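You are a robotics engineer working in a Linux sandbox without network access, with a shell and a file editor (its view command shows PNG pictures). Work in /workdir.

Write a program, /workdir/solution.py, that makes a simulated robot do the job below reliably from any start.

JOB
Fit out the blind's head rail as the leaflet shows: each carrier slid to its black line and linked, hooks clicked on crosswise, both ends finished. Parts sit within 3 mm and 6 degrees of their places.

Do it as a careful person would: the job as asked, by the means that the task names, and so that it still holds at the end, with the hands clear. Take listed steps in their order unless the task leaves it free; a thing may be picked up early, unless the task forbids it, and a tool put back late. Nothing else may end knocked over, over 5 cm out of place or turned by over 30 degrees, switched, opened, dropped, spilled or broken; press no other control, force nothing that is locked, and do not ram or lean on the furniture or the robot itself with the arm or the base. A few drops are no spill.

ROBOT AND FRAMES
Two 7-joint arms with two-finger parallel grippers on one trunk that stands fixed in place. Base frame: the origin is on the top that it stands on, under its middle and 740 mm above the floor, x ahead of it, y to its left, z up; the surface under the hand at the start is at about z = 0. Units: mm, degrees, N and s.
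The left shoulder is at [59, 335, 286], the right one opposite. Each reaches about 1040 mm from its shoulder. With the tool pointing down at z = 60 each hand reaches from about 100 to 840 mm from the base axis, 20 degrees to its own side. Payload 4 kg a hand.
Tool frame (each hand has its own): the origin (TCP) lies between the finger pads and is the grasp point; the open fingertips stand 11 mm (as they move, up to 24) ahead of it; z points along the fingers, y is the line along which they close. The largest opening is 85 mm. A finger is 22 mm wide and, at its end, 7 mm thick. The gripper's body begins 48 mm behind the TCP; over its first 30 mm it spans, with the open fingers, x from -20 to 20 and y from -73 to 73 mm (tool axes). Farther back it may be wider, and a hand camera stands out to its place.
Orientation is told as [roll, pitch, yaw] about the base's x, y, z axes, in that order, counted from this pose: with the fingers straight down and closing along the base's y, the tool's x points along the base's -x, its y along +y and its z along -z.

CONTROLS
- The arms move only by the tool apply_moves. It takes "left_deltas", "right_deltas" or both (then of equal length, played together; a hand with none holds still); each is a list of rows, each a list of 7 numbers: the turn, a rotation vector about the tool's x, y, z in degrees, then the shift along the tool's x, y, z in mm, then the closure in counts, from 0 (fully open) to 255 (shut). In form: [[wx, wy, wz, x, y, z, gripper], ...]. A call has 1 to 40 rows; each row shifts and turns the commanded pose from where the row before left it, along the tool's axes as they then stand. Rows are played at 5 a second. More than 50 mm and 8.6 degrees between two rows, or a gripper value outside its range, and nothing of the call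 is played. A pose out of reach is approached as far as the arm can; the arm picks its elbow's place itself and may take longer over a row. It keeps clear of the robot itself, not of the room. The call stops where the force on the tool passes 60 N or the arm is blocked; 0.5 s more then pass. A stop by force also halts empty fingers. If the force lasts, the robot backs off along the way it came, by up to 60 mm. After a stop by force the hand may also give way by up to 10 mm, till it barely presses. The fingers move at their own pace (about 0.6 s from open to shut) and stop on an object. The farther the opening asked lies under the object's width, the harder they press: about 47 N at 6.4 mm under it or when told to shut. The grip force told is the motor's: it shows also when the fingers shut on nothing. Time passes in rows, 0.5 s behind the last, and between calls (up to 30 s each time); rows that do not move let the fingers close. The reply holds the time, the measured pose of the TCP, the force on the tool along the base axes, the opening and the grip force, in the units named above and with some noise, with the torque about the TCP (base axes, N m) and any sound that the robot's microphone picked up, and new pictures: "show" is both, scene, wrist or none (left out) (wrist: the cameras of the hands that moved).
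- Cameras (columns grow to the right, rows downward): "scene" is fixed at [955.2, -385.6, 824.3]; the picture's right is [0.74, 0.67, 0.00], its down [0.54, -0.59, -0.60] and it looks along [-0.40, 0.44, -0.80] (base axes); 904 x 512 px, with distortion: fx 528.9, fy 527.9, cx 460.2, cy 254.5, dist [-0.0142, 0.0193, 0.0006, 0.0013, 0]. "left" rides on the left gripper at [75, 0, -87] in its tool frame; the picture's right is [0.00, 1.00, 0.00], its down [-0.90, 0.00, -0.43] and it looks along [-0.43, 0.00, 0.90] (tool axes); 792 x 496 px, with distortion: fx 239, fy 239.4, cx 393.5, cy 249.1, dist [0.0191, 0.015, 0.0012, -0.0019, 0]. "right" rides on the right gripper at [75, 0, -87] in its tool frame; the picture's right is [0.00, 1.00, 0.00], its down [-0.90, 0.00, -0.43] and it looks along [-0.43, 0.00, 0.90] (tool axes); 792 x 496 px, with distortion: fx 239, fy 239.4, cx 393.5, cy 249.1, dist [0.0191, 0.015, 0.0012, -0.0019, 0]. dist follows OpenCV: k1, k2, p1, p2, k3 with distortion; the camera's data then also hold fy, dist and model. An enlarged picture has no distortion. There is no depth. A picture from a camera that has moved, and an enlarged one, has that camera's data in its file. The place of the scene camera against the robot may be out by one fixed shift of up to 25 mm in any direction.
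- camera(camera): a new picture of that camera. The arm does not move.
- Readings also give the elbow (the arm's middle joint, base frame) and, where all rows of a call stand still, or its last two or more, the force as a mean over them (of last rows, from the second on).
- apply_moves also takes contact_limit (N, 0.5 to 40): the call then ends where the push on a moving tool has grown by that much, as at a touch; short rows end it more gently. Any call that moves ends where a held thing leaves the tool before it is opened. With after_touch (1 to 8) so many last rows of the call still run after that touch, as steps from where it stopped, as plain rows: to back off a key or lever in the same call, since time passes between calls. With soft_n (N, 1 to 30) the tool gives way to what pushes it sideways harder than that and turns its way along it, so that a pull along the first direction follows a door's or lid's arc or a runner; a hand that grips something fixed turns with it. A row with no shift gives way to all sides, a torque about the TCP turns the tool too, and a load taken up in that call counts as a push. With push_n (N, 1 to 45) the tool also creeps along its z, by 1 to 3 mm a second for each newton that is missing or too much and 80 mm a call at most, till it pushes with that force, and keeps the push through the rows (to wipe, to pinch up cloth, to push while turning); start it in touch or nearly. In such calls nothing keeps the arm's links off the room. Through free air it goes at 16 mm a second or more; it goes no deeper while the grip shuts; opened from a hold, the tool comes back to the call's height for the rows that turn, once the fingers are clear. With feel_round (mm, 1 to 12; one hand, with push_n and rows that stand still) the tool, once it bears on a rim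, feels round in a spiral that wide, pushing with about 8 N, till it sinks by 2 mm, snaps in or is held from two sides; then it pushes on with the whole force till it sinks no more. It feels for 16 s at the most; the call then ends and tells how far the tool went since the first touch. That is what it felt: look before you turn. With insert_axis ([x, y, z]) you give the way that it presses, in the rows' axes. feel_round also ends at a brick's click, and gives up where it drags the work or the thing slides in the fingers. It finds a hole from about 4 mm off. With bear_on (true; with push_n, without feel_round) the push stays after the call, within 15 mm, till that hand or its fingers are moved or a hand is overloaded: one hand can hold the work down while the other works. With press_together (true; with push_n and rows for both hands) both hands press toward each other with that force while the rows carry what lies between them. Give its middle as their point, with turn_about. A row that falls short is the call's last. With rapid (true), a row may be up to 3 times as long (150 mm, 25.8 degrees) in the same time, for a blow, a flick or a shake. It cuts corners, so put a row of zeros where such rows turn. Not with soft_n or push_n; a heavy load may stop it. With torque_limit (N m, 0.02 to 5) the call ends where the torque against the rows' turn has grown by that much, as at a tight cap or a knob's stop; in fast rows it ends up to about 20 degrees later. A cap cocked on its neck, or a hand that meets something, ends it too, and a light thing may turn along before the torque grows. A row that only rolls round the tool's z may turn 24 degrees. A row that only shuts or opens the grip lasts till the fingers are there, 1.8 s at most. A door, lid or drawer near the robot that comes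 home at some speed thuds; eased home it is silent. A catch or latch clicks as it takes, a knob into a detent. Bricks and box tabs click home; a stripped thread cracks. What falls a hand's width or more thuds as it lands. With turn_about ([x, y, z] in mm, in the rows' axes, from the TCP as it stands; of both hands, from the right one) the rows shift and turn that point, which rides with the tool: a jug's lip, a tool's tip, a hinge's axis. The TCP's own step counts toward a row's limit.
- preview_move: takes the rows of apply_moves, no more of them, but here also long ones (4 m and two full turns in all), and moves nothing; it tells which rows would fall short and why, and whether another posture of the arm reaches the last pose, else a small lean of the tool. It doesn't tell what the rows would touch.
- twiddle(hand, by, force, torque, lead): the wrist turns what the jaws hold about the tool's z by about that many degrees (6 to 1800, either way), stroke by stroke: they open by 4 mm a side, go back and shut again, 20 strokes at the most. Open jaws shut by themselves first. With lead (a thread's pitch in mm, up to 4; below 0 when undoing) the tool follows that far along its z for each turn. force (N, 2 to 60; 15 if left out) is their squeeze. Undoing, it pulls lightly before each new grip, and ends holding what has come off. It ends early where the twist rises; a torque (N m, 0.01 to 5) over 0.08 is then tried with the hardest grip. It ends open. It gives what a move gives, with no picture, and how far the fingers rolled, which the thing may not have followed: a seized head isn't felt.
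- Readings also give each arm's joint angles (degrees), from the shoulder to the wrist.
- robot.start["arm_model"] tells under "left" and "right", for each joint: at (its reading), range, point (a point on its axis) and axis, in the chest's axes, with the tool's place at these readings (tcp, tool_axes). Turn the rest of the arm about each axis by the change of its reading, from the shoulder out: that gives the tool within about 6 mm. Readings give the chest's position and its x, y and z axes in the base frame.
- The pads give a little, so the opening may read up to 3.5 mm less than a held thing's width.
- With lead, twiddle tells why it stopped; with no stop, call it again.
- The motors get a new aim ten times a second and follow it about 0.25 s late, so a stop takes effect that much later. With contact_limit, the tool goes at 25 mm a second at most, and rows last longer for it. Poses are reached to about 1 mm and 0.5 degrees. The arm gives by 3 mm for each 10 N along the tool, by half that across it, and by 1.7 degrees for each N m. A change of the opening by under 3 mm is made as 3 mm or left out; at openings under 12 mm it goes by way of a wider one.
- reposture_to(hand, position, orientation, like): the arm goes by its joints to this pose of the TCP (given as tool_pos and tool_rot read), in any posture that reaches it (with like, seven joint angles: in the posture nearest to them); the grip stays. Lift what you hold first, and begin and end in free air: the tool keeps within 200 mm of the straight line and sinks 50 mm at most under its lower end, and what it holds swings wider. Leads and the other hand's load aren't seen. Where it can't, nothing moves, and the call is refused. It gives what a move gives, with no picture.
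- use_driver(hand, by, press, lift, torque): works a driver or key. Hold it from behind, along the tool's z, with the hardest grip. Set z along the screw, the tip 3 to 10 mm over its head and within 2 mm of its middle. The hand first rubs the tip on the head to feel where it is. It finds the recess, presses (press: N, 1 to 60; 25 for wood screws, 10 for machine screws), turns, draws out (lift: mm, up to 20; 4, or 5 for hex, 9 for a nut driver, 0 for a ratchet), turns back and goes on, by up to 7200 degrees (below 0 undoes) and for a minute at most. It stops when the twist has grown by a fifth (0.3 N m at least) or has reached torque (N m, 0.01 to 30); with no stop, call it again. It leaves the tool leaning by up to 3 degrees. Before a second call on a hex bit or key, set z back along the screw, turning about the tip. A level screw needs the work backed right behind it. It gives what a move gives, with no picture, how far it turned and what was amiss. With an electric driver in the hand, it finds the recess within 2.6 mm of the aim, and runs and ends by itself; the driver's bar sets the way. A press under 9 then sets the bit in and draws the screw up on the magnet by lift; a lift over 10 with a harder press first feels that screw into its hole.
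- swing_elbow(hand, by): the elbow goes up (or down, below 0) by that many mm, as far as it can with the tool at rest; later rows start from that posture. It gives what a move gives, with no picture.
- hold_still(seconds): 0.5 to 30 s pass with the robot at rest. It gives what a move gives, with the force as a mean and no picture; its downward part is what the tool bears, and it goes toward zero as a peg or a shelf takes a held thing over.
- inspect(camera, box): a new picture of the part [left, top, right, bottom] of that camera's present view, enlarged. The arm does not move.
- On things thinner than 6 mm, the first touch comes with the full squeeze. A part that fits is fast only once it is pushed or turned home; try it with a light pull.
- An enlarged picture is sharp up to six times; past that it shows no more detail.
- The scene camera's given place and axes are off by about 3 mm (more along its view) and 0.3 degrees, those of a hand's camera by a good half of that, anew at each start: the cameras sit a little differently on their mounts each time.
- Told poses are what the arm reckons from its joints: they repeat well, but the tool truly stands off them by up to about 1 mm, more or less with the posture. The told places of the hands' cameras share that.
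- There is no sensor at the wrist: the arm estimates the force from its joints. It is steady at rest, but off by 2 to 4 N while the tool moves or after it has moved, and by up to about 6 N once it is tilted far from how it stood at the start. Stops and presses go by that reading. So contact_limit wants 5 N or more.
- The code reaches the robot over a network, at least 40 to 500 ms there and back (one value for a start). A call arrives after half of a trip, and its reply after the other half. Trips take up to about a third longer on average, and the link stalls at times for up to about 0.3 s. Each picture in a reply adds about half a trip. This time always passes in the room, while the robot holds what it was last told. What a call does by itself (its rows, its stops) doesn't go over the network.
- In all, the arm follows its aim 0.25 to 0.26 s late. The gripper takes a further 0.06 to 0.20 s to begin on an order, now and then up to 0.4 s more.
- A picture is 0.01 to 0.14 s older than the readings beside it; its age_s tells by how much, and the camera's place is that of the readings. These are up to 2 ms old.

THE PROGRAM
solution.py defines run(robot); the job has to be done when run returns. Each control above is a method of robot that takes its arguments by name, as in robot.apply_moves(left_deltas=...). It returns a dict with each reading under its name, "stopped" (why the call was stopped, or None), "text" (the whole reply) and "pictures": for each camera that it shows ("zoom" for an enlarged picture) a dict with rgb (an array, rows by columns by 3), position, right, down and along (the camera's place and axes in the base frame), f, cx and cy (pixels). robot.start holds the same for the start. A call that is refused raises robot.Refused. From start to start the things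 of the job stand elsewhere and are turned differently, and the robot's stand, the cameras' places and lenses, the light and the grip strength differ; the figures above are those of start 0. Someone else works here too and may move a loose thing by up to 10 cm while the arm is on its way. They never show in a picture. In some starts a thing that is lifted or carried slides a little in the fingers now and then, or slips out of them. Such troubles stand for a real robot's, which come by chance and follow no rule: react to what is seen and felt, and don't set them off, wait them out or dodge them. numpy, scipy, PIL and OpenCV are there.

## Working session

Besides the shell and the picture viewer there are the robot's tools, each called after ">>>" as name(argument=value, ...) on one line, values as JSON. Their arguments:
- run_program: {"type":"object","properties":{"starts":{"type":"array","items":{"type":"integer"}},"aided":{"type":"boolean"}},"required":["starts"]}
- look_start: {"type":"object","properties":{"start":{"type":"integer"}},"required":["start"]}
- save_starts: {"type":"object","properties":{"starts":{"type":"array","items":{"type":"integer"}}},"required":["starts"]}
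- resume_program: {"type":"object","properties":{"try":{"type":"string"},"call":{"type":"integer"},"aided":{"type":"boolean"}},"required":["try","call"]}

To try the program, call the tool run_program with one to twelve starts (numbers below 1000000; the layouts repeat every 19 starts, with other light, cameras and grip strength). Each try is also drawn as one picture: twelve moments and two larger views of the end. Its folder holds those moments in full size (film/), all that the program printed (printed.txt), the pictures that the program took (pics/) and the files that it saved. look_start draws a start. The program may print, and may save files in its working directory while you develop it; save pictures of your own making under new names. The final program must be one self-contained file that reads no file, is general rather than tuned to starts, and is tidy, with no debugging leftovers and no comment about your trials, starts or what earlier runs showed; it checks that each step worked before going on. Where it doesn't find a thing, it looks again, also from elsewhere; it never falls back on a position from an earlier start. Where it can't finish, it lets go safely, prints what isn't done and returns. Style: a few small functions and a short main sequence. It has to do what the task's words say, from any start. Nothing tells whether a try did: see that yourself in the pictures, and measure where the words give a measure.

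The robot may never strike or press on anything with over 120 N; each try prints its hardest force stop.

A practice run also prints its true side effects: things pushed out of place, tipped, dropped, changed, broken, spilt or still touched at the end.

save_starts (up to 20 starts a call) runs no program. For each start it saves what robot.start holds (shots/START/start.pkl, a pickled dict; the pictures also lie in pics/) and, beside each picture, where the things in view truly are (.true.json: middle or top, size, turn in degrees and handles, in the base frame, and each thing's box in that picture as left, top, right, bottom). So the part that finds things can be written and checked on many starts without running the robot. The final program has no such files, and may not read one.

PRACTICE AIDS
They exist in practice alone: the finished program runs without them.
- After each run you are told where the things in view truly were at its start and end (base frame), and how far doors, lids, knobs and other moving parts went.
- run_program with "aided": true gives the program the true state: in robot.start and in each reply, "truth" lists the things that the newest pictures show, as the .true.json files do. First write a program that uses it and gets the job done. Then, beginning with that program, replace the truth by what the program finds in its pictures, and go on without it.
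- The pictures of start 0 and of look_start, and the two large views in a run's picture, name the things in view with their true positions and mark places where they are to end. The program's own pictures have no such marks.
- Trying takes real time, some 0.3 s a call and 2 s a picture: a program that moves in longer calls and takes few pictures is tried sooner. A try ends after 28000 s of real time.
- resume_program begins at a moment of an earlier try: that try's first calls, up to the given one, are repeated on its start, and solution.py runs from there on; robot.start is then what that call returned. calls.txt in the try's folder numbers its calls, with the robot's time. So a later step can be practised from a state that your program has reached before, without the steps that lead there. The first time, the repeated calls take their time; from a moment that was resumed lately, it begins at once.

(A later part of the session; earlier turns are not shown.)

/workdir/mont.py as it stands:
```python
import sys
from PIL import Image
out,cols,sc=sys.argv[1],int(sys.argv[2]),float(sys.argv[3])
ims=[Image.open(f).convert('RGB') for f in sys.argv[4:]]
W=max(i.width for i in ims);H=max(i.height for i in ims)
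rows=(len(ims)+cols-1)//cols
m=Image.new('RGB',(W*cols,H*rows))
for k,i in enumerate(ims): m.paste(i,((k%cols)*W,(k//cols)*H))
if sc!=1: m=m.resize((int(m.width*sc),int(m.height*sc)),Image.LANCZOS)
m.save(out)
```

View /tmp/a.png

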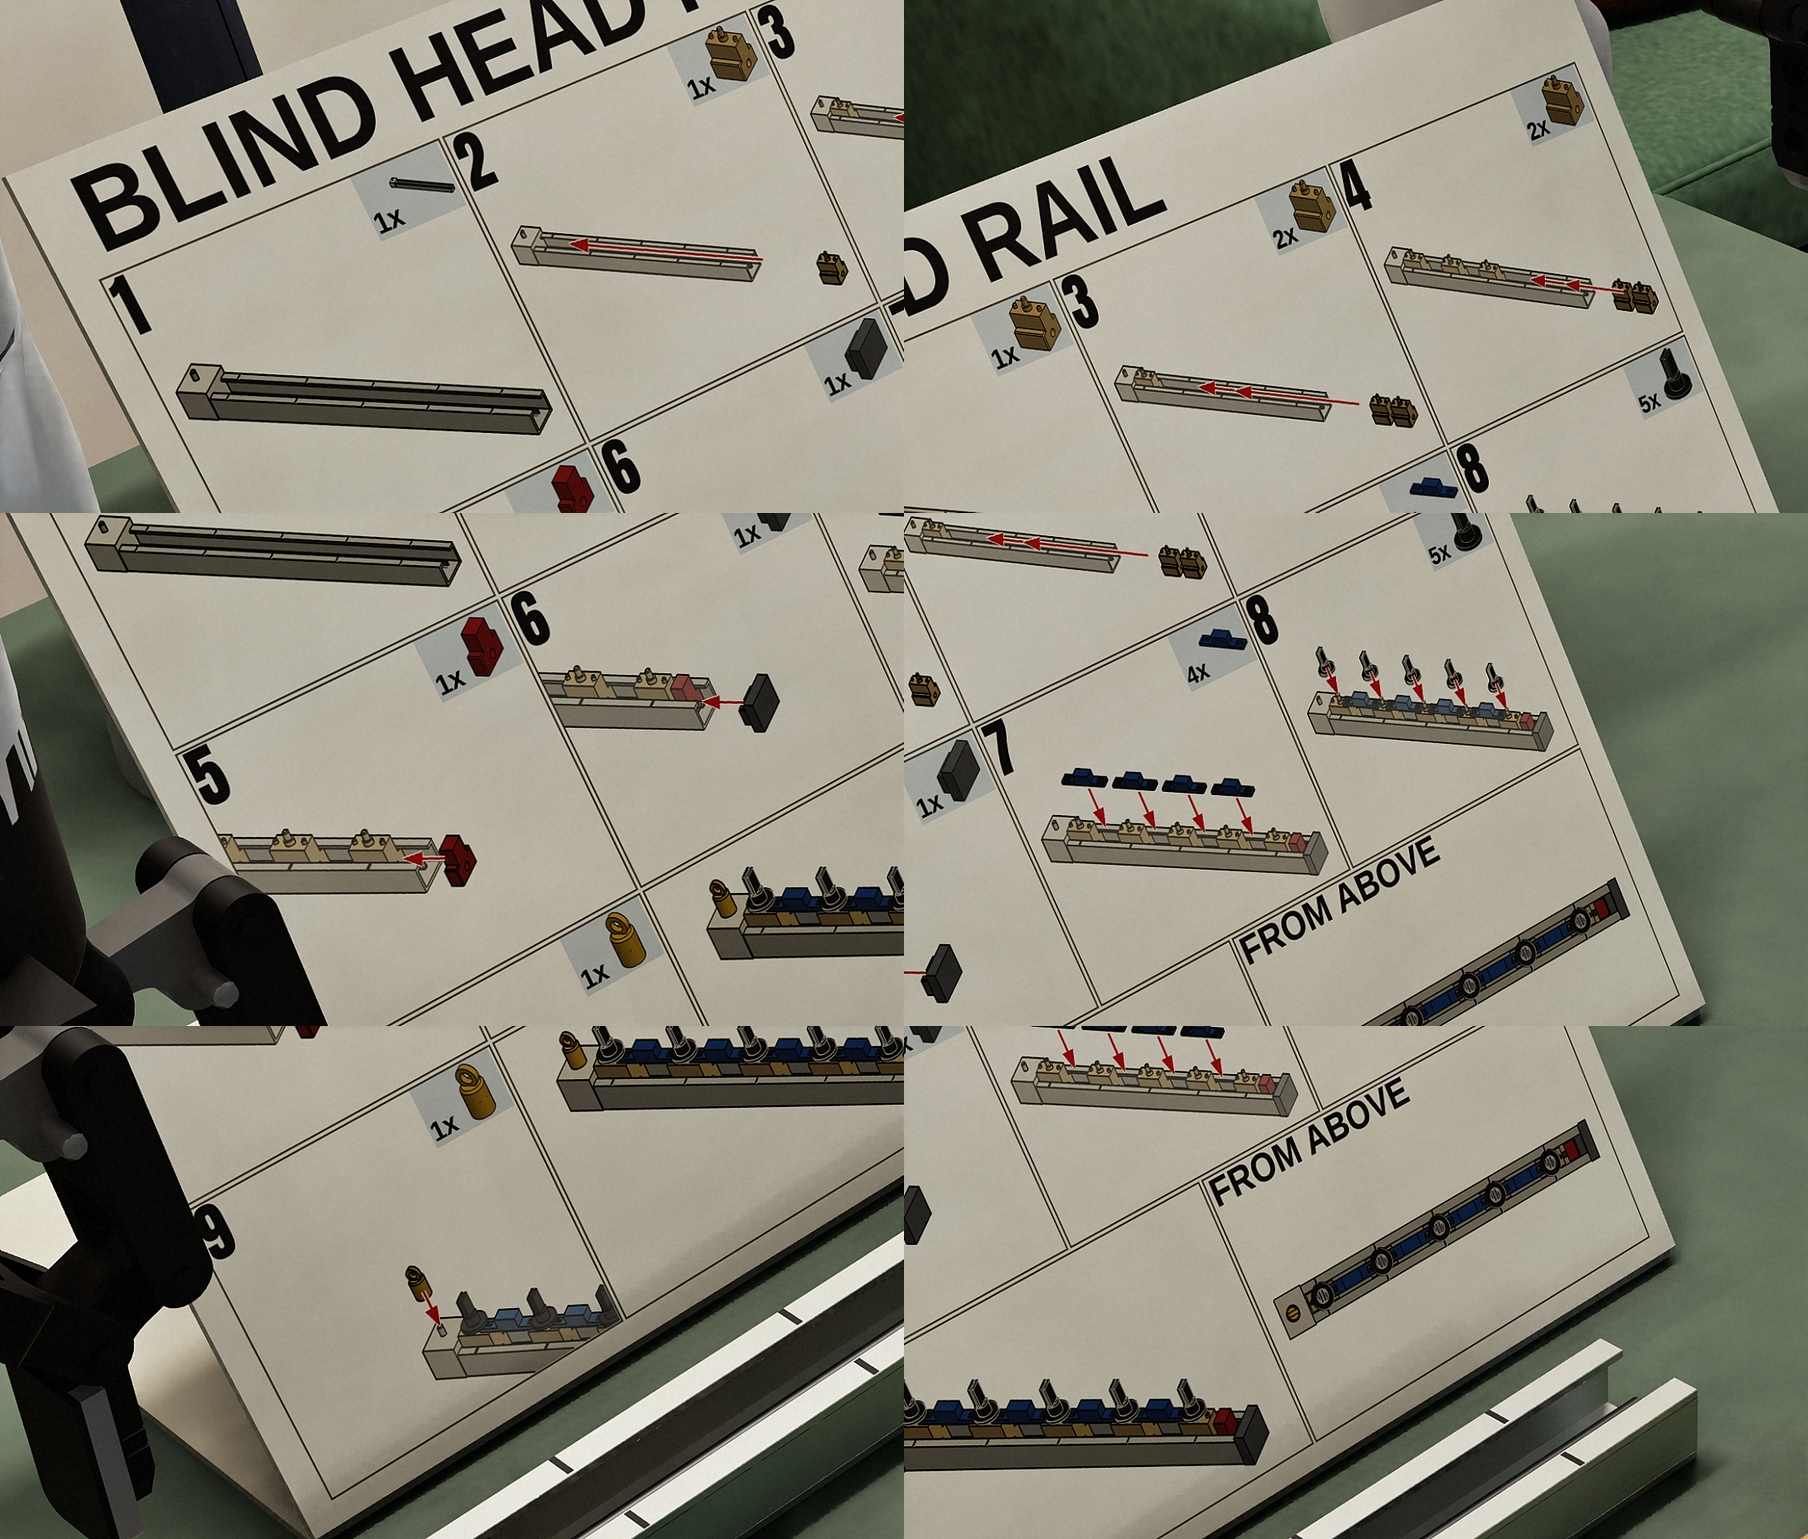

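```bash
cd /workdir; cat > lib0.py <<'E'
import numpy as np, cv2, pickle
from scipy.spatial.transform import Rotation as Rot
R0=np.diag([-1.,1,-1])
def rpy2R(r): return Rot.from_euler('xyz',r,degrees=True).as_matrix()@R0
def R2rpy(R): return Rot.from_matrix(R@R0).as_euler('xyz',degrees=True)
def rv(v): return Rot.from_rotvec(np.array(v,float),degrees=True).as_matrix()
class Arm:
    def __init__(s,robot,side):
        s.robot,s.side=robot,side; s.grip=0; s.upd(robot.start)
    def upd(s,r):
        s.r=r
        s.p=np.array(r[s.side+'_tool_pos']); s.R=rpy2R(r[s.side+'_tool_rot'])
        s.F=np.array(r[s.side+'_contact_force']); s.w=r[s.side+'_width']; s.q=r[s.side+'_joint angles']
    def rows(s,way,step=45,turn=8):
        p,R=s.p,s.R; out=[]
        for p1,R1 in way:
            p1=np.array(p1,float)
            w=Rot.from_matrix(R.T@R1).as_rotvec(degrees=True)
            n=int(max(1,np.ceil(np.linalg.norm(p1-p)/step),np.ceil(np.linalg.norm(w)/turn)))
            d=(p1-p)/n
            for i in range(n):
                out.append([*(w/n),*(R.T@d),s.grip]); R=R@rv(w/n)
            p,R=p1,R1
        return [[float(v) for v in r] for r in out]
    def play(s,rows,**k):
        for i in range(0,len(rows),40):
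            r=s.robot.apply_moves(**{s.side+'_deltas':rows[i:i+40]},**k); s.upd(r)
            if r['stopped']: print('STOPPED',r['stopped']); break
        return r
    def go(s,p,R=None,step=45,turn=8,**k):
        R=s.R if R is None else R
        if np.shape(R)==(3,): R=rpy2R(R)
        r=s.play(s.rows([(p,R)],step,turn),**k)
        print(s.side,'go',np.round(p,1),'at',s.p,'rot',r[s.side+'_tool_rot'],'F',s.F,'w',s.w,'q',s.q,'t',r['clock'])
        return r
    def setgrip(s,g):
        s.grip=g; return s.play([[0,0,0,0,0,0,g]])
def project(pic,P):
    P=np.atleast_2d(P)-pic['position']
    x=P@pic['right']/(P@pic['along']); y=P@pic['down']/(P@pic['along'])
    if 'dist' in pic:
        k1,k2,p1,p2,k3=pic['dist']; r2=x*x+y*y; k=1+k1*r2+k2*r2*r2
        x,y=x*k+2*p1*x*y+p2*(r2+2*x*x), y*k+p1*(r2+2*y*y)+2*p2*x*y
    return np.c_[pic['f']*x+pic['cx'],pic.get('fy',pic['f'])*y+pic['cy']]
def zoom_at(robot,cam,pic,P,mag=6):
    u,v=project(pic,P)[0]; H,W=pic['rgb'].shape[:2]; w,h=W/mag/2,H/mag/2
    u=np.clip(u,w,W-w); v=np.clip(v,h,H-h)
    return robot.inspect(camera=cam,box=[float(u-w),float(v-h),float(u+w),float(v+h)])['pictures']['zoom']
E
cat > solution.py <<'E'
import sys; sys.path.insert(0,'/workdir')
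from lib0 import *
def run(robot):
    L,Rr=Arm(robot,'left'),Arm(robot,'right')
    print(robot.start.keys()); print(len(robot.start['truth']))
    Rr.go([450,-400,330],[0,0,0])
    L.go([500,200,300],[0,0,90])
    L.go([500,0,260],[0,0,180])
    r=L.go([420,0,240],rv([0,35,0])@rpy2R([0,0,180]),show='wrist')
    print(r['text'])
    pic=r['pictures']['left']
    for y in (0,1,2,3):
      for x in (0,1,2):
        robot.inspect(camera='left',box=[220+x*115,60+y*70,220+x*115+132,60+y*70+83])
E
```

```text
(no output)
```

>>> run_program(starts=[5], aided=true)

```text
start 5: the program ran to its end; ended at 13 s after 16 calls; force stops 0; side effects: none; picture: runs/004_start5/film.png
truly, at the start (base frame, mm): blind head rail middle [370.0, -20.0, 22.0], turned 90.0 degrees; slat carrier middle [635.0, 275.0, 28.0], turned 81.0 degrees; slat carrier middle [508.0, 188.0, 33.0], turned -78.0 degrees; slat carrier middle [452.0, 227.0, 33.0], turned 23.0 degrees; slat carrier middle [482.0, 310.0, 33.0], turned -136.0 degrees; slat carrier middle [576.0, 13.0, 30.0], turned 68.0 degrees; red end stop middle [638.0, 77.0, 7.0], turned -170.0 degrees; grey end plug middle [572.0, 215.0, 24.0], turned 90.0 degrees; blue spacer link middle [555.0, -302.0, 15.0], turned 95.0 degrees; blue spacer link middle [361.0, -319.0, 7.0], turned -175.0 degrees; blue spacer link middle [562.0, -191.0, 15.0], turned -115.0 degrees; blue spacer link middle [565.0, -110.0, 15.0], turned -148.0 degrees; black slat hook middle [498.0, -338.0, 25.0], turned 91.0 degrees; black slat hook middle [508.0, -236.0, 16.0], turned -6.0 degrees; black slat hook middle [410.0, -223.0, 9.0], turned 98.0 degrees; black slat hook middle [442.0, -188.0, 8.0], turned -17.0 degrees
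truly, at the end (base frame, mm): blind head rail middle [370.0, -20.0, 22.0], turned 90.0 degrees; slat carrier middle [635.0, 275.0, 28.0], turned 81.0 degrees; slat carrier middle [508.0, 188.0, 33.0], turned -78.0 degrees; slat carrier middle [452.0, 227.0, 33.0], turned 23.0 degrees; slat carrier middle [482.0, 310.0, 33.0], turned -136.0 degrees; slat carrier middle [576.0, 13.0, 30.0], turned 68.0 degrees; red end stop middle [638.0, 77.0, 7.0], turned -170.0 degrees; grey end plug middle [572.0, 215.0, 24.0], turned 90.0 degrees; blue spacer link middle [555.0, -302.0, 15.0], turned 95.0 degrees; blue spacer link middle [361.0, -319.0, 7.0], turned -175.0 degrees; blue spacer link middle [562.0, -191.0, 15.0], turned -115.0 degrees; blue spacer link middle [565.0, -110.0, 15.0], turned -148.0 degrees; black slat hook middle [498.0, -338.0, 25.0], turned 91.0 degrees; black slat hook middle [508.0, -236.0, 16.0], turned -6.0 degrees; black slat hook middle [410.0, -223.0, 9.0], turned 98.0 degrees; black slat hook middle [442.0, -188.0, 8.0], turned -17.0 degrees
dict_keys(['stopped', 'text', 'clock', 'left_tool_pos', 'left_tool_rot', 'left_contact_force', 'left_moment', 'left_width', 'left_finger_force', 'left_joint angles', 'left_elbow', 'right_tool_pos', 'right_tool_rot', 'right_contact_force', 'right_moment', 'right_width', 'right_finger_force', 'right_joint angles', 'right_elbow', 'chest position', 'chest axes', 'truth', 'pictures', 'arm_model'])
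16
right go [ 450 -400  330] at [ 449.3 -400.5  329.8] rot [0.0, -0.1, -0.1] F [ 0.6  0.7 -0.8] w 85.2 q [44.2, 25.6, 82.4, 90.6, -25.5, 86.2, -140.9] t 1.4
left go [500 200 300] at [500.4 199.7 300.2] rot [0.0, 0.3, 89.9] F [-1.3  0.8  0.2] w 85.2 q [6.7, 22.0, -14.1, 81.1, 5.1, 77.5, 69.2] t 4.5
left go [500   0 260] at [4.995e+02 4.000e-01 2.588e+02] rot [-0.3, 0.0, -179.9] F [-0.9  1.5  1.4] w 85.2 q [38.7, 35.1, 3.4, 66.2, -1.7, 78.9, -35.6] t 7.6
left go [420   0 240] at [4.198e+02 1.000e-01 2.409e+02] rot [-0.1, -34.7, -179.9] F [-1.3  1.   2.3] w 85.2 q [30.3, 49.9, -3.1, 51.5, -16.5, 107.9, -33.9] t 9.2
clock: 9.2
left_tool_pos: [419.8, 0.1, 240.9]
left_tool_rot: [-0.1, -34.7, -179.9]
left_contact_force: [-1.3, 1.0, 2.3]
left_moment: [-0.02, -0.33, 0.17]
left_width: 85.2
left_finger_force: 0.0
left_joint angles: [30.3, 49.9, -3.1, 51.5, -16.5, 107.9, -33.9]
left_elbow: [339.9, 172.1, 557.0]
right_tool_pos: [450.0, -399.9, 330.0]
right_tool_rot: [0.0, -0.1, 0.0]
right_contact_force: [0.4, 0.7, -1.1]
right_moment: [-0.07, -0.05, 0.11]
right_width: 85.2
right_finger_force: 0.1
right_joint angles: [44.1, 25.7, 82.3, 90.4, -25.5, 86.3, -140.9]
right_elbow: [202.1, -207.0, 662.0]
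left joints allow a turn about the tool's z of: [250.0, -160.0]
chest position: [-0.0, -0.2, 285.7]
chest axes: [[1.0, 0.0, 0.0], [0.0, 1.0, 0.0], [0.0, 0.0, 1.0]]
```

```bash
cd /workdir; ls runs/004_start5/pics/*.png; python3 mont.py /tmp/a.png 3 0.7 runs/004_start5/pics/*_zoom.png; python3 -c "
import pickle
for i in range(19):
    s=pickle.load(open(f'shots/{i}/start.pkl','rb'))
    print(i,s['left_tool_pos'],s['left_tool_rot'],s['left_joint angles'],'|',s['right_tool_pos'],s['right_tool_rot'],s['right_joint angles'],s['chest position'],s['arm_model']['left']['point'][1],s['pictures']['scene']['position'],s['pictures']['scene']['f'],s['pictures']['left']['f'],s['pictures']['left']['rgb'].shape)
"
```

```text
runs/004_start5/pics/000_left.png
runs/004_start5/pics/000_right.png
runs/004_start5/pics/000_scene.png
runs/004_start5/pics/005_left.png
runs/004_start5/pics/006_zoom.png
runs/004_start5/pics/007_zoom.png
runs/004_start5/pics/008_zoom.png
runs/004_start5/pics/009_zoom.png
runs/004_start5/pics/010_zoom.png
runs/004_start5/pics/011_zoom.png
runs/004_start5/pics/012_zoom.png
runs/004_start5/pics/013_zoom.png
runs/004_start5/pics/014_zoom.png
runs/004_start5/pics/015_zoom.png
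runs/004_start5/pics/016_zoom.png
runs/004_start5/pics/017_zoom.png
0 [474.5, 264.8, 261.2] [0.0, 0.0, 0.0] [-10.6, 19.9, -26.6, 93.3, 9.4, 69.0, 162.0] | [428.9, -165.7, 343.5] [0.0, 0.0, 0.1] [-8.7, 17.7, -45.0, 84.1, 12.5, 83.3, 143.7] [-0.2, 0.1, 286.1] [59.0, 335.3, 0.0] [ 955.2 -385.6  824.3] 528.9 239.0 (496, 792, 3)
1 [439.3, 135.4, 258.9] [0.0, 0.0, 0.0] [6.1, 21.4, -29.3, 92.3, 11.0, 69.2, 142.4] | [467.4, -277.5, 281.2] [0.0, -0.1, -0.1] [-40.0, 39.0, -83.2, 91.6, 38.9, 84.4, 134.3] [-0.1, 0.1, 285.9] [60.6, 335.3, 0.0] [891.8 584.4 753. ] 517.0 239.0 (496, 792, 3)
2 [431.2, 157.2, 340.9] [0.0, 0.1, -0.1] [-3.7, 17.6, -39.4, 83.5, 11.1, 83.0, 144.5] | [487.6, -240.2, 318.0] [0.0, -0.1, -0.1] [-27.9, 31.1, -66.7, 81.7, 28.4, 85.4, 142.1] [-0.0, 0.1, 286.0] [59.6, 335.4, 0.0] [834.  483.5 894. ] 467.3 239.0 (496, 792, 3)
3 [484.6, 246.7, 311.3] [0.0, -0.1, 0.0] [-27.0, 28.1, -60.5, 83.6, 24.4, 82.3, 146.2] | [499.2, -335.5, 244.3] [0.0, 0.0, 0.0] [43.3, 34.0, 71.5, 94.1, -33.1, 76.3, -146.6] [-0.2, 0.1, 285.9] [57.6, 334.8, 0.0] [881.5 587.5 769.7] 492.0 239.0 (496, 792, 3)
4 [448.9, 98.5, 286.5] [0.0, 0.0, 0.1] [14.2, 22.8, -24.3, 83.9, 9.5, 75.4, 140.7] | [461.1, -287.1, 270.4] [0.0, -0.1, 0.0] [-41.6, 35.6, -78.6, 94.3, 35.5, 79.8, 138.4] [-0.0, 0.0, 285.8] [61.3, 335.2, 0.0] [885.8 670.  604.6] 620.4 239.0 (496, 792, 3)
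5 [437.4, 144.9, 343.7] [0.0, 0.0, 0.2] [1.9, 18.0, -33.8, 81.4, 9.9, 83.6, 144.3] | [499.0, -335.5, 244.4] [0.0, 0.0, 0.0] [44.7, 36.2, 75.6, 94.1, -35.8, 78.2, -143.9] [-0.0, -0.2, 285.7] [60.2, 335.4, 0.0] [ 992.8 -511.5  703.6] 634.2 239.0 (496, 792, 3)
6 [423.9, 178.5, 298.5] [0.0, 0.0, 0.0] [-7.1, 16.6, -38.9, 92.6, 10.7, 74.7, 146.6] | [495.5, -223.5, 279.5] [0.1, 0.0, 0.0] [-24.3, 33.8, -64.2, 84.9, 30.5, 80.3, 138.8] [0.0, 0.1, 285.8] [59.3, 335.3, 0.0] [855.1 623.6 718.8] 539.6 239.0 (496, 792, 3)
7 [502.4, 207.3, 246.2] [0.1, 0.0, 0.0] [-18.7, 34.5, -57.0, 86.9, 29.5, 74.8, 138.5] | [424.2, -178.2, 314.9] [0.0, 0.0, 0.0] [-8.2, 16.2, -40.4, 90.2, 10.6, 77.5, 146.6] [0.0, 0.0, 285.9] [58.3, 335.1, 0.0] [ 128.  -669.4  576. ] 552.2 239.0 (496, 792, 3)
8 [497.9, 217.9, 306.0] [0.0, 0.0, 0.0] [-24.2, 34.9, -68.5, 80.5, 32.3, 85.9, 137.3] | [440.2, -132.1, 321.6] [0.1, -0.1, 0.0] [0.8, 20.6, -38.4, 83.2, 12.8, 80.5, 140.5] [0.1, 0.1, 285.7] [57.8, 334.9, 0.0] [ 886.6 -385.3  810.5] 575.2 239.0 (496, 792, 3)
9 [448.4, 99.5, 311.7] [-0.1, 0.1, 0.1] [8.2, 23.4, -33.9, 80.2, 12.9, 80.2, 137.8] | [498.0, -397.2, 278.0] [0.0, -0.2, 0.0] [30.6, 27.6, 61.0, 89.1, -24.5, 77.7, -147.1] [-0.0, -0.2, 285.7] [60.8, 335.3, 0.0] [ 748.4 -673.   637.2] 529.0 239.0 (496, 792, 3)
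10 [435.4, 147.9, 280.1] [0.0, 0.0, 0.1] [4.9, 18.9, -28.3, 91.3, 9.2, 72.2, 145.1] | [491.4, -234.1, 298.1] [0.1, -0.2, -0.1] [-26.4, 31.9, -64.8, 83.8, 28.9, 82.2, 141.1] [0.0, -0.0, 285.8] [60.5, 335.4, 0.0] [ 880.5 -515.5  703.5] 568.3 239.0 (496, 792, 3)
11 [436.1, 145.6, 247.3] [0.0, 0.0, 0.0] [-1.4, 22.9, -38.6, 94.9, 15.2, 67.6, 139.2] | [417.9, -192.0, 333.1] [0.0, 0.0, -0.1] [-22.9, 18.6, -59.7, 89.0, 16.2, 81.7, 142.1] [0.0, 0.1, 285.6] [59.9, 335.4, 0.0] [ 665.7 -643.6  630.6] 622.9 239.0 (496, 792, 3)
12 [450.8, 89.8, 311.5] [0.0, 0.0, -0.2] [16.8, 22.5, -22.1, 79.2, 8.4, 79.8, 141.3] | [493.9, -372.5, 290.4] [0.0, -0.1, -0.1] [37.6, 28.4, 67.9, 88.8, -26.5, 80.7, -147.9] [-0.1, -0.1, 285.6] [61.6, 335.1, 0.0] [ 836.5 -520.2  782.9] 593.6 239.0 (496, 792, 3)
13 [446.5, 108.9, 318.0] [0.0, 0.0, -0.1] [9.9, 21.5, -29.3, 80.7, 10.5, 80.5, 140.8] | [499.3, -334.8, 244.3] [0.0, -0.1, 0.1] [43.8, 34.5, 72.5, 94.1, -33.7, 76.7, -145.9] [0.2, -0.0, 285.9] [60.9, 335.3, 0.0] [1113.9  895.9  820.5] 685.9 239.0 (496, 792, 3)
14 [425.0, 175.0, 315.1] [0.0, 0.0, 0.0] [-6.1, 16.1, -38.2, 89.8, 10.1, 77.6, 146.8] | [481.1, -253.3, 321.1] [0.0, -0.1, 0.0] [-33.2, 34.3, -76.2, 82.9, 33.3, 88.1, 138.5] [-0.1, -0.1, 285.8] [59.4, 335.3, 0.0] [972.7 324.1 829.8] 525.7 239.0 (496, 792, 3)
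15 [451.1, 91.0, 286.1] [0.0, -0.1, 0.1] [11.6, 24.5, -30.1, 82.8, 12.4, 76.0, 137.5] | [457.6, -412.7, 263.7] [0.0, 0.1, 0.0] [39.1, 31.1, 79.2, 97.7, -31.3, 77.9, -134.3] [-0.0, 0.1, 285.8] [61.1, 335.3, 0.0] [1063.5 -567.6  588.6] 685.9 239.0 (496, 792, 3)
16 [449.9, 95.4, 259.3] [0.0, 0.0, -0.1] [11.7, 25.0, -28.7, 86.9, 12.4, 71.3, 137.9] | [473.9, -405.4, 262.3] [-0.1, 0.1, 0.1] [38.1, 33.0, 77.7, 95.2, -32.7, 79.0, -135.6] [0.0, 0.1, 285.8] [61.1, 335.3, 0.0] [1101.7 -790.6  965.6] 685.9 239.0 (496, 792, 3)
17 [373.6, -44.1, 343.5] [0.0, 0.0, 0.0] [52.4, 24.4, 4.3, 68.5, -1.8, 87.2, 131.6] | [365.6, -453.5, 333.5] [0.0, 0.0, 0.0] [-1.0, 2.5, 22.4, 99.3, -1.0, 78.4, -156.4] [-0.3, 0.1, 286.0] [64.3, 333.3, 0.0] [ 842.9 -609.7  798.6] 584.0 239.0 (496, 792, 3)
18 [453.2, 78.4, 315.4] [0.0, 0.0, 0.0] [19.8, 23.2, -19.5, 77.1, 7.7, 81.0, 140.9] | [463.0, -284.2, 301.9] [0.0, -0.1, 0.0] [-41.7, 36.8, -83.8, 89.6, 36.7, 86.5, 136.9] [0.1, 0.0, 286.0] [61.8, 335.1, 0.0] [ 921.3 -491.8  771.9] 546.6 239.0 (496, 792, 3)
```

View /tmp/a.png

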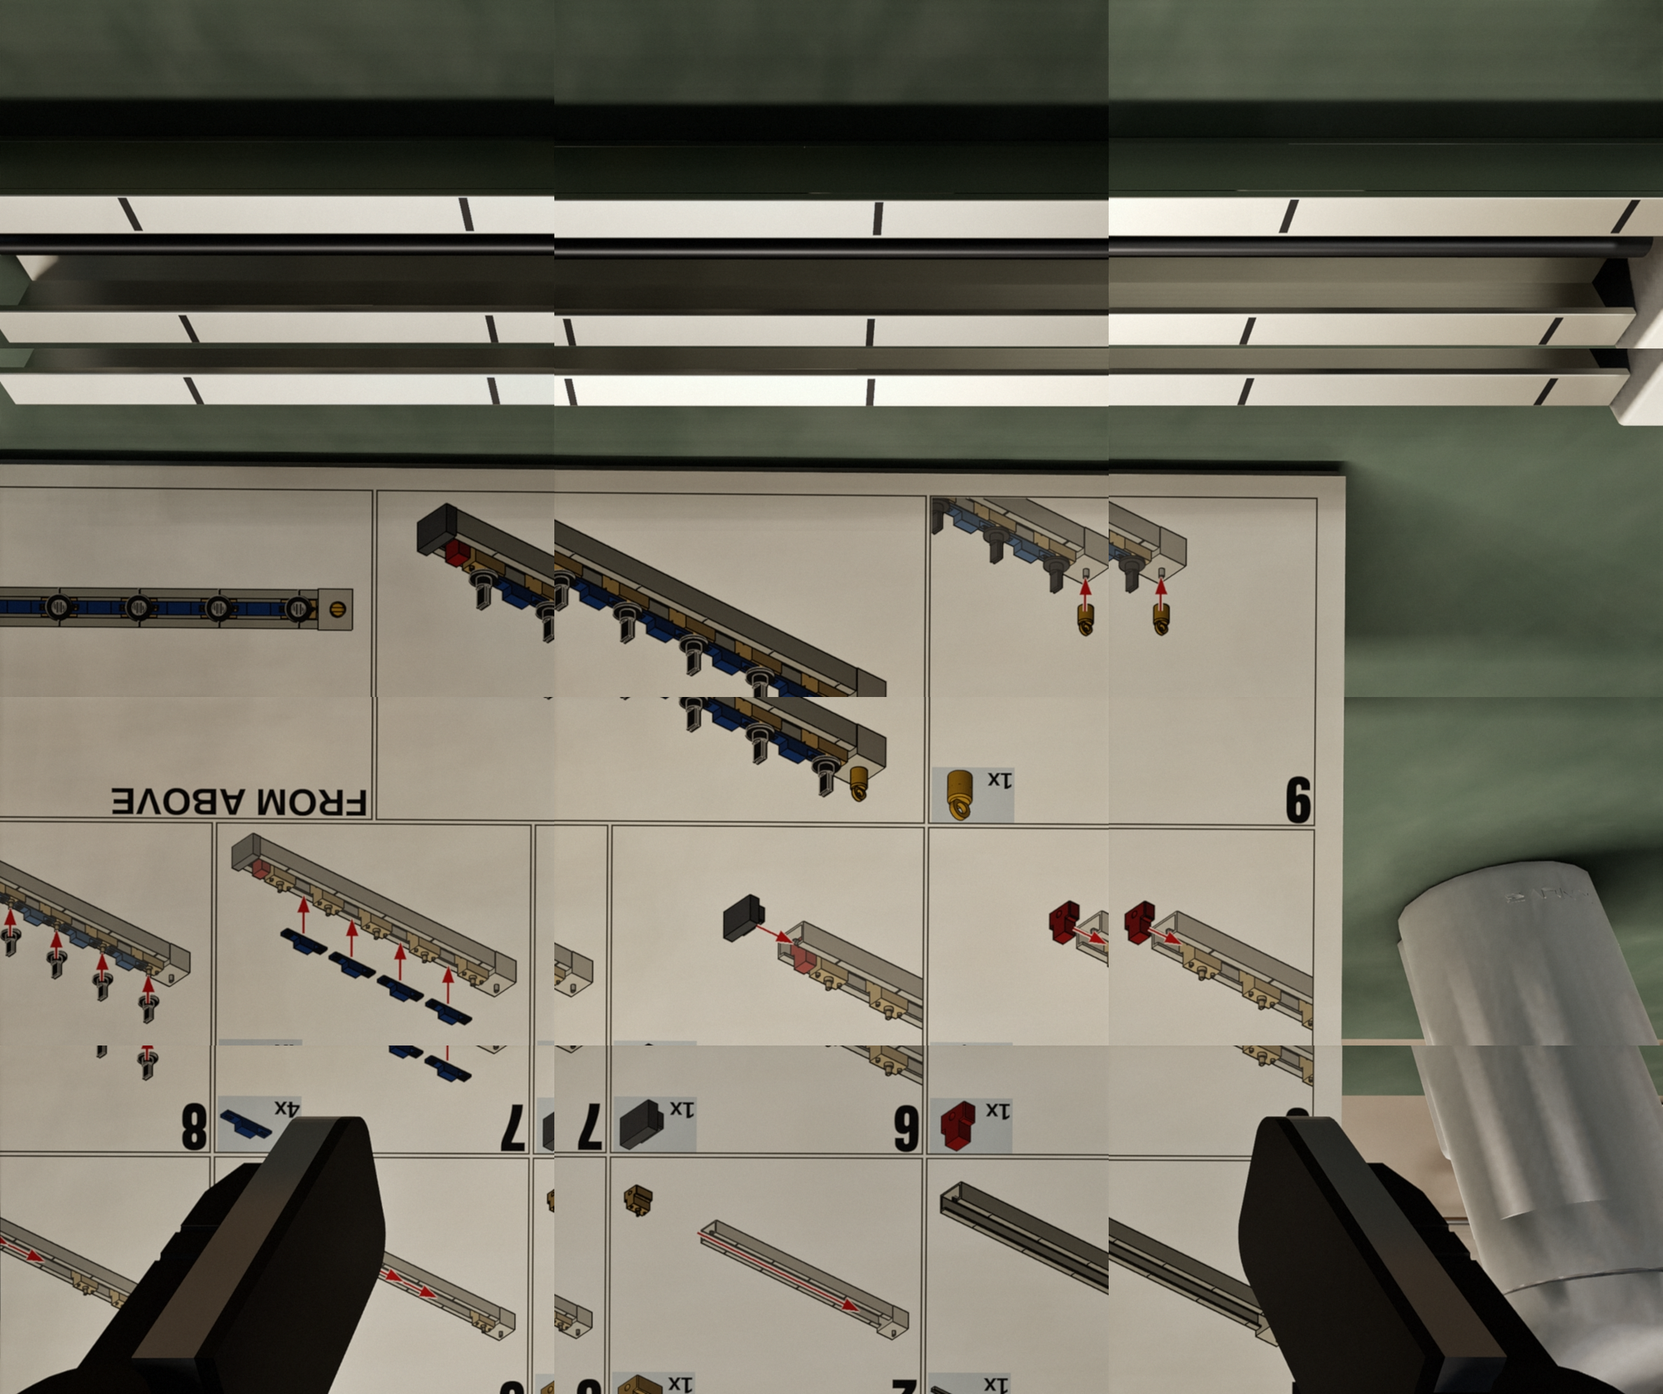

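```bash
cd /workdir; cat >> lib0.py <<'E'
CAM=np.array([75,0,-87.]); AX=np.array([-0.43,0,0.903])
def view(A,P,yaw,lean,d=174,mag=6,via=None):
    R=rv([0,0,yaw])@rv([0,-lean,0])@R0
    p=np.array(P)-R@(CAM+d*AX)
    r=A.go(p,R)
    r=A.robot.camera(camera=A.side)
    return zoom_at(A.robot,A.side,r['pictures'][A.side],P,mag)
E
cat > solution.py <<'E'
import sys; sys.path.insert(0,'/workdir')
from lib0 import *
def run(robot):
    L,Rr=Arm(robot,'left'),Arm(robot,'right')
    Z={}
    def v(A,n,P,yaw,lean,d=174,mag=6):
        Z[f'{n}_{yaw}_{lean}']=view(A,P,yaw,lean,d,mag)
    Rr.go([480,-350,300],[0,0,0])
    for yaw,lean in ((0,-25),(0,25),(90,25),(180,25)):
        v(L,'carrier',[482,310,33],yaw,lean,185)
        v(L,'plug',[572,215,24],yaw,lean,190)
        v(L,'stop',[638,77,7],yaw,lean,190)
        v(L,'eye',[568,102,15],yaw,lean,190)
        L.go([550,250,220])
    v(L,'railopen',[370,190,18],180,10)
    L.go([450,300,220])
    L.go([450,300,220],[0,0,220])
    v(L,'railopen',[370,190,18],270,35)
    v(L,'railopen',[370,190,18],250,30)
    v(L,'railopen',[370,190,18],270,-15)
    L.go([450,350,300],[0,0,220])
    for yaw,lean in ((0,-25),(0,25),(90,25),(180,25)):
        v(Rr,'hookup',[498,-338,25],yaw,lean)
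        v(Rr,'hookly',[508,-236,16],yaw,lean)
        v(Rr,'link',[555,-302,15],yaw,lean)
        Rr.go([550,-250,220])
    v(Rr,'head',[370,-220,35],180,10)
    v(Rr,'head',[370,-220,35],180,-25)
    pickle.dump(Z,open('close5.pkl','wb'))
E
```

```text
(no output)
```

>>> run_program(starts=[5])

```text
start 5: the program ran to its end; ended at 106 s after 114 calls; force stops 0; side effects: none; picture: runs/005_start5/film.png
truly, at the start (base frame, mm): blind head rail middle [370.0, -20.0, 22.0], turned 90.0 degrees; slat carrier middle [635.0, 275.0, 28.0], turned 81.0 degrees; slat carrier middle [508.0, 188.0, 33.0], turned -78.0 degrees; slat carrier middle [452.0, 227.0, 33.0], turned 23.0 degrees; slat carrier middle [482.0, 310.0, 33.0], turned -136.0 degrees; slat carrier middle [576.0, 13.0, 30.0], turned 68.0 degrees; red end stop middle [638.0, 77.0, 7.0], turned -170.0 degrees; grey end plug middle [572.0, 215.0, 24.0], turned 90.0 degrees; blue spacer link middle [555.0, -302.0, 15.0], turned 95.0 degrees; blue spacer link middle [361.0, -319.0, 7.0], turned -175.0 degrees; blue spacer link middle [562.0, -191.0, 15.0], turned -115.0 degrees; blue spacer link middle [565.0, -110.0, 15.0], turned -148.0 degrees; black slat hook middle [498.0, -338.0, 25.0], turned 91.0 degrees; black slat hook middle [508.0, -236.0, 16.0], turned -6.0 degrees; black slat hook middle [410.0, -223.0, 9.0], turned 98.0 degrees; black slat hook middle [442.0, -188.0, 8.0], turned -17.0 degrees
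truly, at the end (base frame, mm): blind head rail middle [370.0, -20.0, 22.0], turned 90.0 degrees; slat carrier middle [635.0, 275.0, 28.0], turned 81.0 degrees; slat carrier middle [508.0, 188.0, 33.0], turned -78.0 degrees; slat carrier middle [452.0, 227.0, 33.0], turned 23.0 degrees; slat carrier middle [482.0, 310.0, 33.0], turned -136.0 degrees; slat carrier middle [576.0, 13.0, 30.0], turned 68.0 degrees; red end stop middle [638.0, 77.0, 7.0], turned -170.0 degrees; grey end plug middle [572.0, 215.0, 24.0], turned 90.0 degrees; blue spacer link middle [555.0, -302.0, 15.0], turned 95.0 degrees; blue spacer link middle [361.0, -319.0, 7.0], turned -175.0 degrees; blue spacer link middle [562.0, -191.0, 15.0], turned -115.0 degrees; blue spacer link middle [565.0, -110.0, 15.0], turned -148.0 degrees; black slat hook middle [498.0, -338.0, 25.0], turned 91.0 degrees; black slat hook middle [508.0, -236.0, 16.0], turned -6.0 degrees; black slat hook middle [410.0, -223.0, 9.0], turned 98.0 degrees; black slat hook middle [442.0, -188.0, 8.0], turned -17.0 degrees
 rot [0.3, 25.2, 0.0] F [ 0.9 -0.1 -0.8] w 85.2 q [22.0, 69.7, 57.8, 54.2, -44.9, 101.8, -157.6] t 68.4
right go [ 550 -250  220] at [ 549.5 -251.   217.4] rot [0.3, 25.2, -0.1] F [ 0.6  0.1 -0.9] w 85.2 q [28.0, 57.1, 59.6, 53.9, -39.4, 112.9, -162.7] t 71.1
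right go [ 468.5 -338.    88.6] at [ 469.  -338.4   89.3] rot [-0.2, -25.0, 0.3] F [-0.6  0.2  0.3] w 85.2 q [48.8, 47.4, 77.5, 137.9, -97.0, 50.6, -83.9] t 73.6
right go [ 478.5 -236.    79.6] at [ 479.1 -235.5   80.3] rot [0.0, -24.9, -0.2] F [-0.5  0.8 -0.8] w 85.2 q [66.4, 49.6, 74.2, 133.9, -96.6, 41.9, -105.7] t 75.6
right go [ 525.5 -302.    78.6] at [ 525.  -301.8   79.3] rot [0.1, -25.0, -0.3] F [-0.5  0.3  0.2] w 85.2 q [51.6, 51.7, 73.0, 128.2, -95.7, 47.9, -98.3] t 78.0
right go [ 550 -250  220] at [ 550.5 -250.6  219.4] rot [0.1, -24.9, -0.3] F [-1.3 -0.1 -0.3] w 85.2 q [67.6, 42.3, 90.2, 112.6, -63.0, 54.9, -133.9] t 80.8
right go [ 498.  -367.5   88.6] at [ 498.5 -367.4   87.8] rot [-0.4, -25.1, 90.3] F [-0.3 -0.2  1.2] w 85.2 q [4.4, 44.7, 40.5, 101.9, -53.5, 69.3, -27.0] t 83.8
right go [ 508.  -265.5   79.6] at [ 507.6 -265.3   79.4] rot [0.0, -24.7, 90.1] F [-1.5  0.2 -1.1] w 85.2 q [16.0, 43.3, 37.3, 105.4, -57.5, 62.6, -36.0] t 85.8
right go [ 555.  -331.5   78.6] at [ 555.  -332.    78.1] rot [0.4, -25.2, 90.2] F [-1.5 -0.4  0.4] w 85.2 q [7.5, 49.6, 38.6, 92.2, -55.3, 71.5, -35.9] t 87.4
right go [ 550 -250  220] at [ 550.3 -249.4  221.2] rot [0.1, -25.0, 90.0] F [-0.9  0.8  0.2] w 85.2 q [20.3, 35.1, 43.3, 88.1, -47.7, 80.1, -55.7] t 89.5
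right go [ 527.5 -338.    88.6] at [ 528.  -337.8   88.1] rot [-0.1, -25.1, -179.9] F [ 0.6  1.3 -0.5] w 85.2 q [11.9, 54.6, 26.2, 70.8, -17.5, 84.3, 14.8] t 92.6
right go [ 537.5 -236.    79.6] at [ 537.4 -236.6   81.3] rot [-0.1, -25.0, 179.9] F [0.3 0.2 0.2] w 85.2 q [20.2, 56.9, 25.3, 66.5, -21.5, 86.5, 5.5] t 95.4
right go [ 584.5 -302.    78.6] at [ 584.4 -301.    79.3] rot [0.0, -25.1, 179.9] F [-0.5 -0.3 -1.6] w 85.2 q [12.0, 62.5, 25.3, 53.4, -20.0, 93.1, 8.9] t 97.7
right go [ 550 -250  220] at [ 549.1 -249.1  219.6] rot [0.1, -24.9, 179.9] F [ 0.1  0.1 -0.1] w 85.2 q [17.9, 49.9, 26.6, 53.4, -18.7, 105.3, 3.5] t 99.7
right go [ 382.  -220.   104.1] at [ 382.1 -221.7  102. ] rot [0.0, -10.2, -179.7] F [0.8 0.  0. ] w 85.2 q [35.2, 30.0, 26.8, 114.6, -19.4, 50.2, 3.9] t 102.2
right go [ 340.2 -220.    98.5] at [ 349.6 -220.    99.4] rot [0.0, 18.2, 179.8] F [-0.2  0.  -0.3] w 85.2 q [50.9, 16.9, 26.4, 145.0, 11.8, 3.5, -38.5] t 105.3
```

```bash
cd /workdir; cat > zm.py <<'E'
import sys,pickle,numpy as np,cv2
from PIL import Image
Z=pickle.load(open(sys.argv[1],'rb'))
g=float(sys.argv[2]); cols=int(sys.argv[3]); cw=int(sys.argv[4])
ks=[k for k in Z if any(k.startswith(a) for a in sys.argv[5:])]
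ims=[]
for k in ks:
    im=Z[k]['rgb']; W=im.shape[1]; im=(255*(im/255.)**g).astype(np.uint8)[:,(W-cw)//2:(W+cw)//2].copy()
    cv2.putText(im,k,(5,20),0,0.6,(255,0,255),2); ims.append(im)
while len(ims)%cols: ims.append(ims[0]*0)
Image.fromarray(np.vstack([np.hstack(ims[i:i+cols]) for i in range(0,len(ims),cols)])).save('/tmp/a.png')
E
python3 zm.py close5.pkl 0.7 4 480 carrier plug stop eye; mv /tmp/a.png /tmp/b.png;  python3 zm.py close5.pkl 0.55 4 480 hook link
```

```text
Traceback (most recent call last):
  File "/workdir/zm.py", line 3, in <module>
    Z=pickle.load(open(sys.argv[1],'rb'))
                  ~~~~^^^^^^^^^^^^^^^^^^
FileNotFoundError: [Errno 2] No such file or directory: 'close5.pkl'
Traceback (most recent call last):
  File "/workdir/zm.py", line 3, in <module>
    Z=pickle.load(open(sys.argv[1],'rb'))
                  ~~~~^^^^^^^^^^^^^^^^^^
FileNotFoundError: [Errno 2] No such file or directory: 'close5.pkl'
```

View /tmp/b.png

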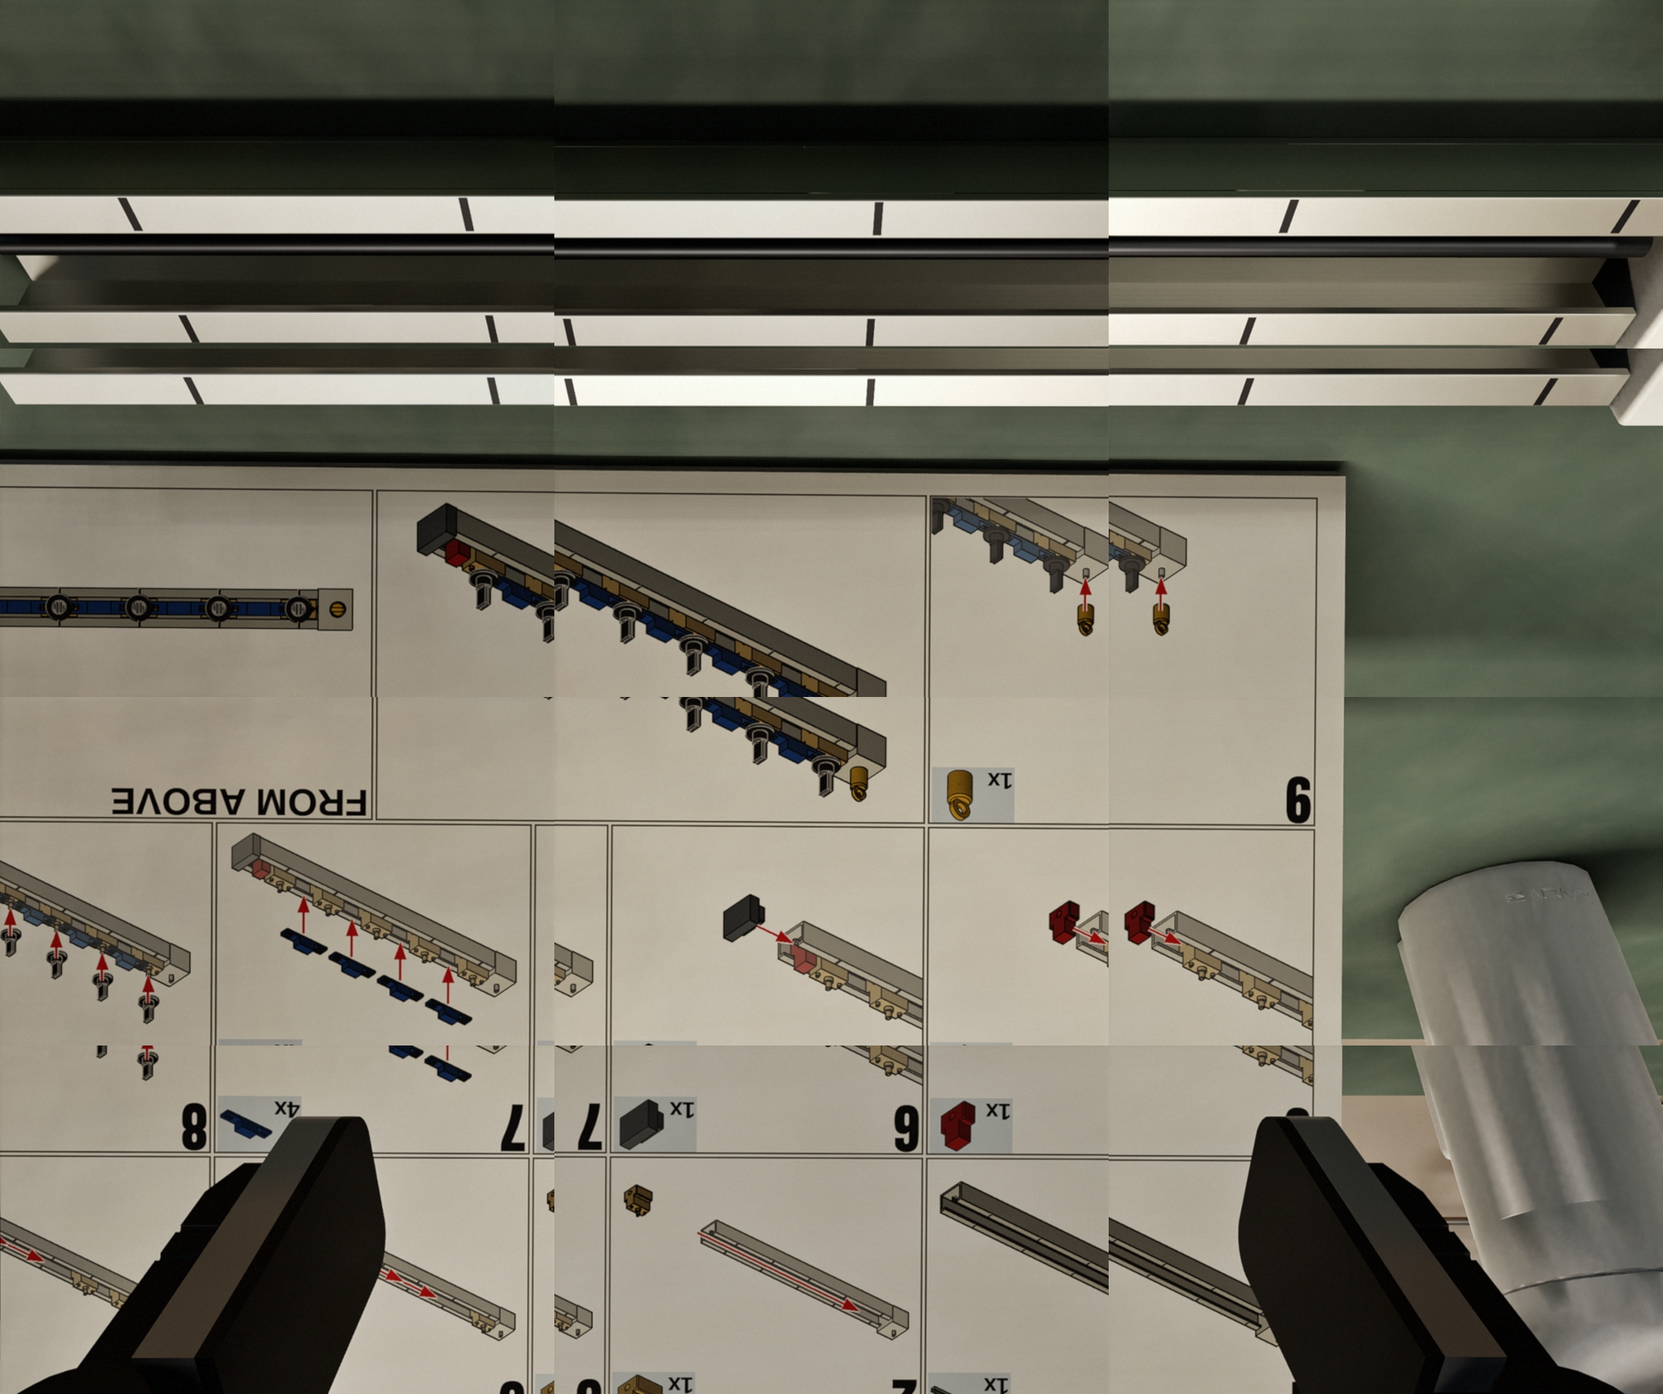

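View /tmp/a.png

```text
The path /tmp/a.png does not exist. Please provide a valid path.
```

```bash
cd /workdir; ls runs/005_start5; F=$(find runs/005_start5 -name close5.pkl); python3 zm.py $F 0.7 4 440 carrier plug stop eye; mv /tmp/a.png /tmp/b.png;  python3 zm.py $F 0.55 4 440 hook link
```

```text
calls.txt
close5.pkl
film
film.png
pics
printed.txt
solution.py
```

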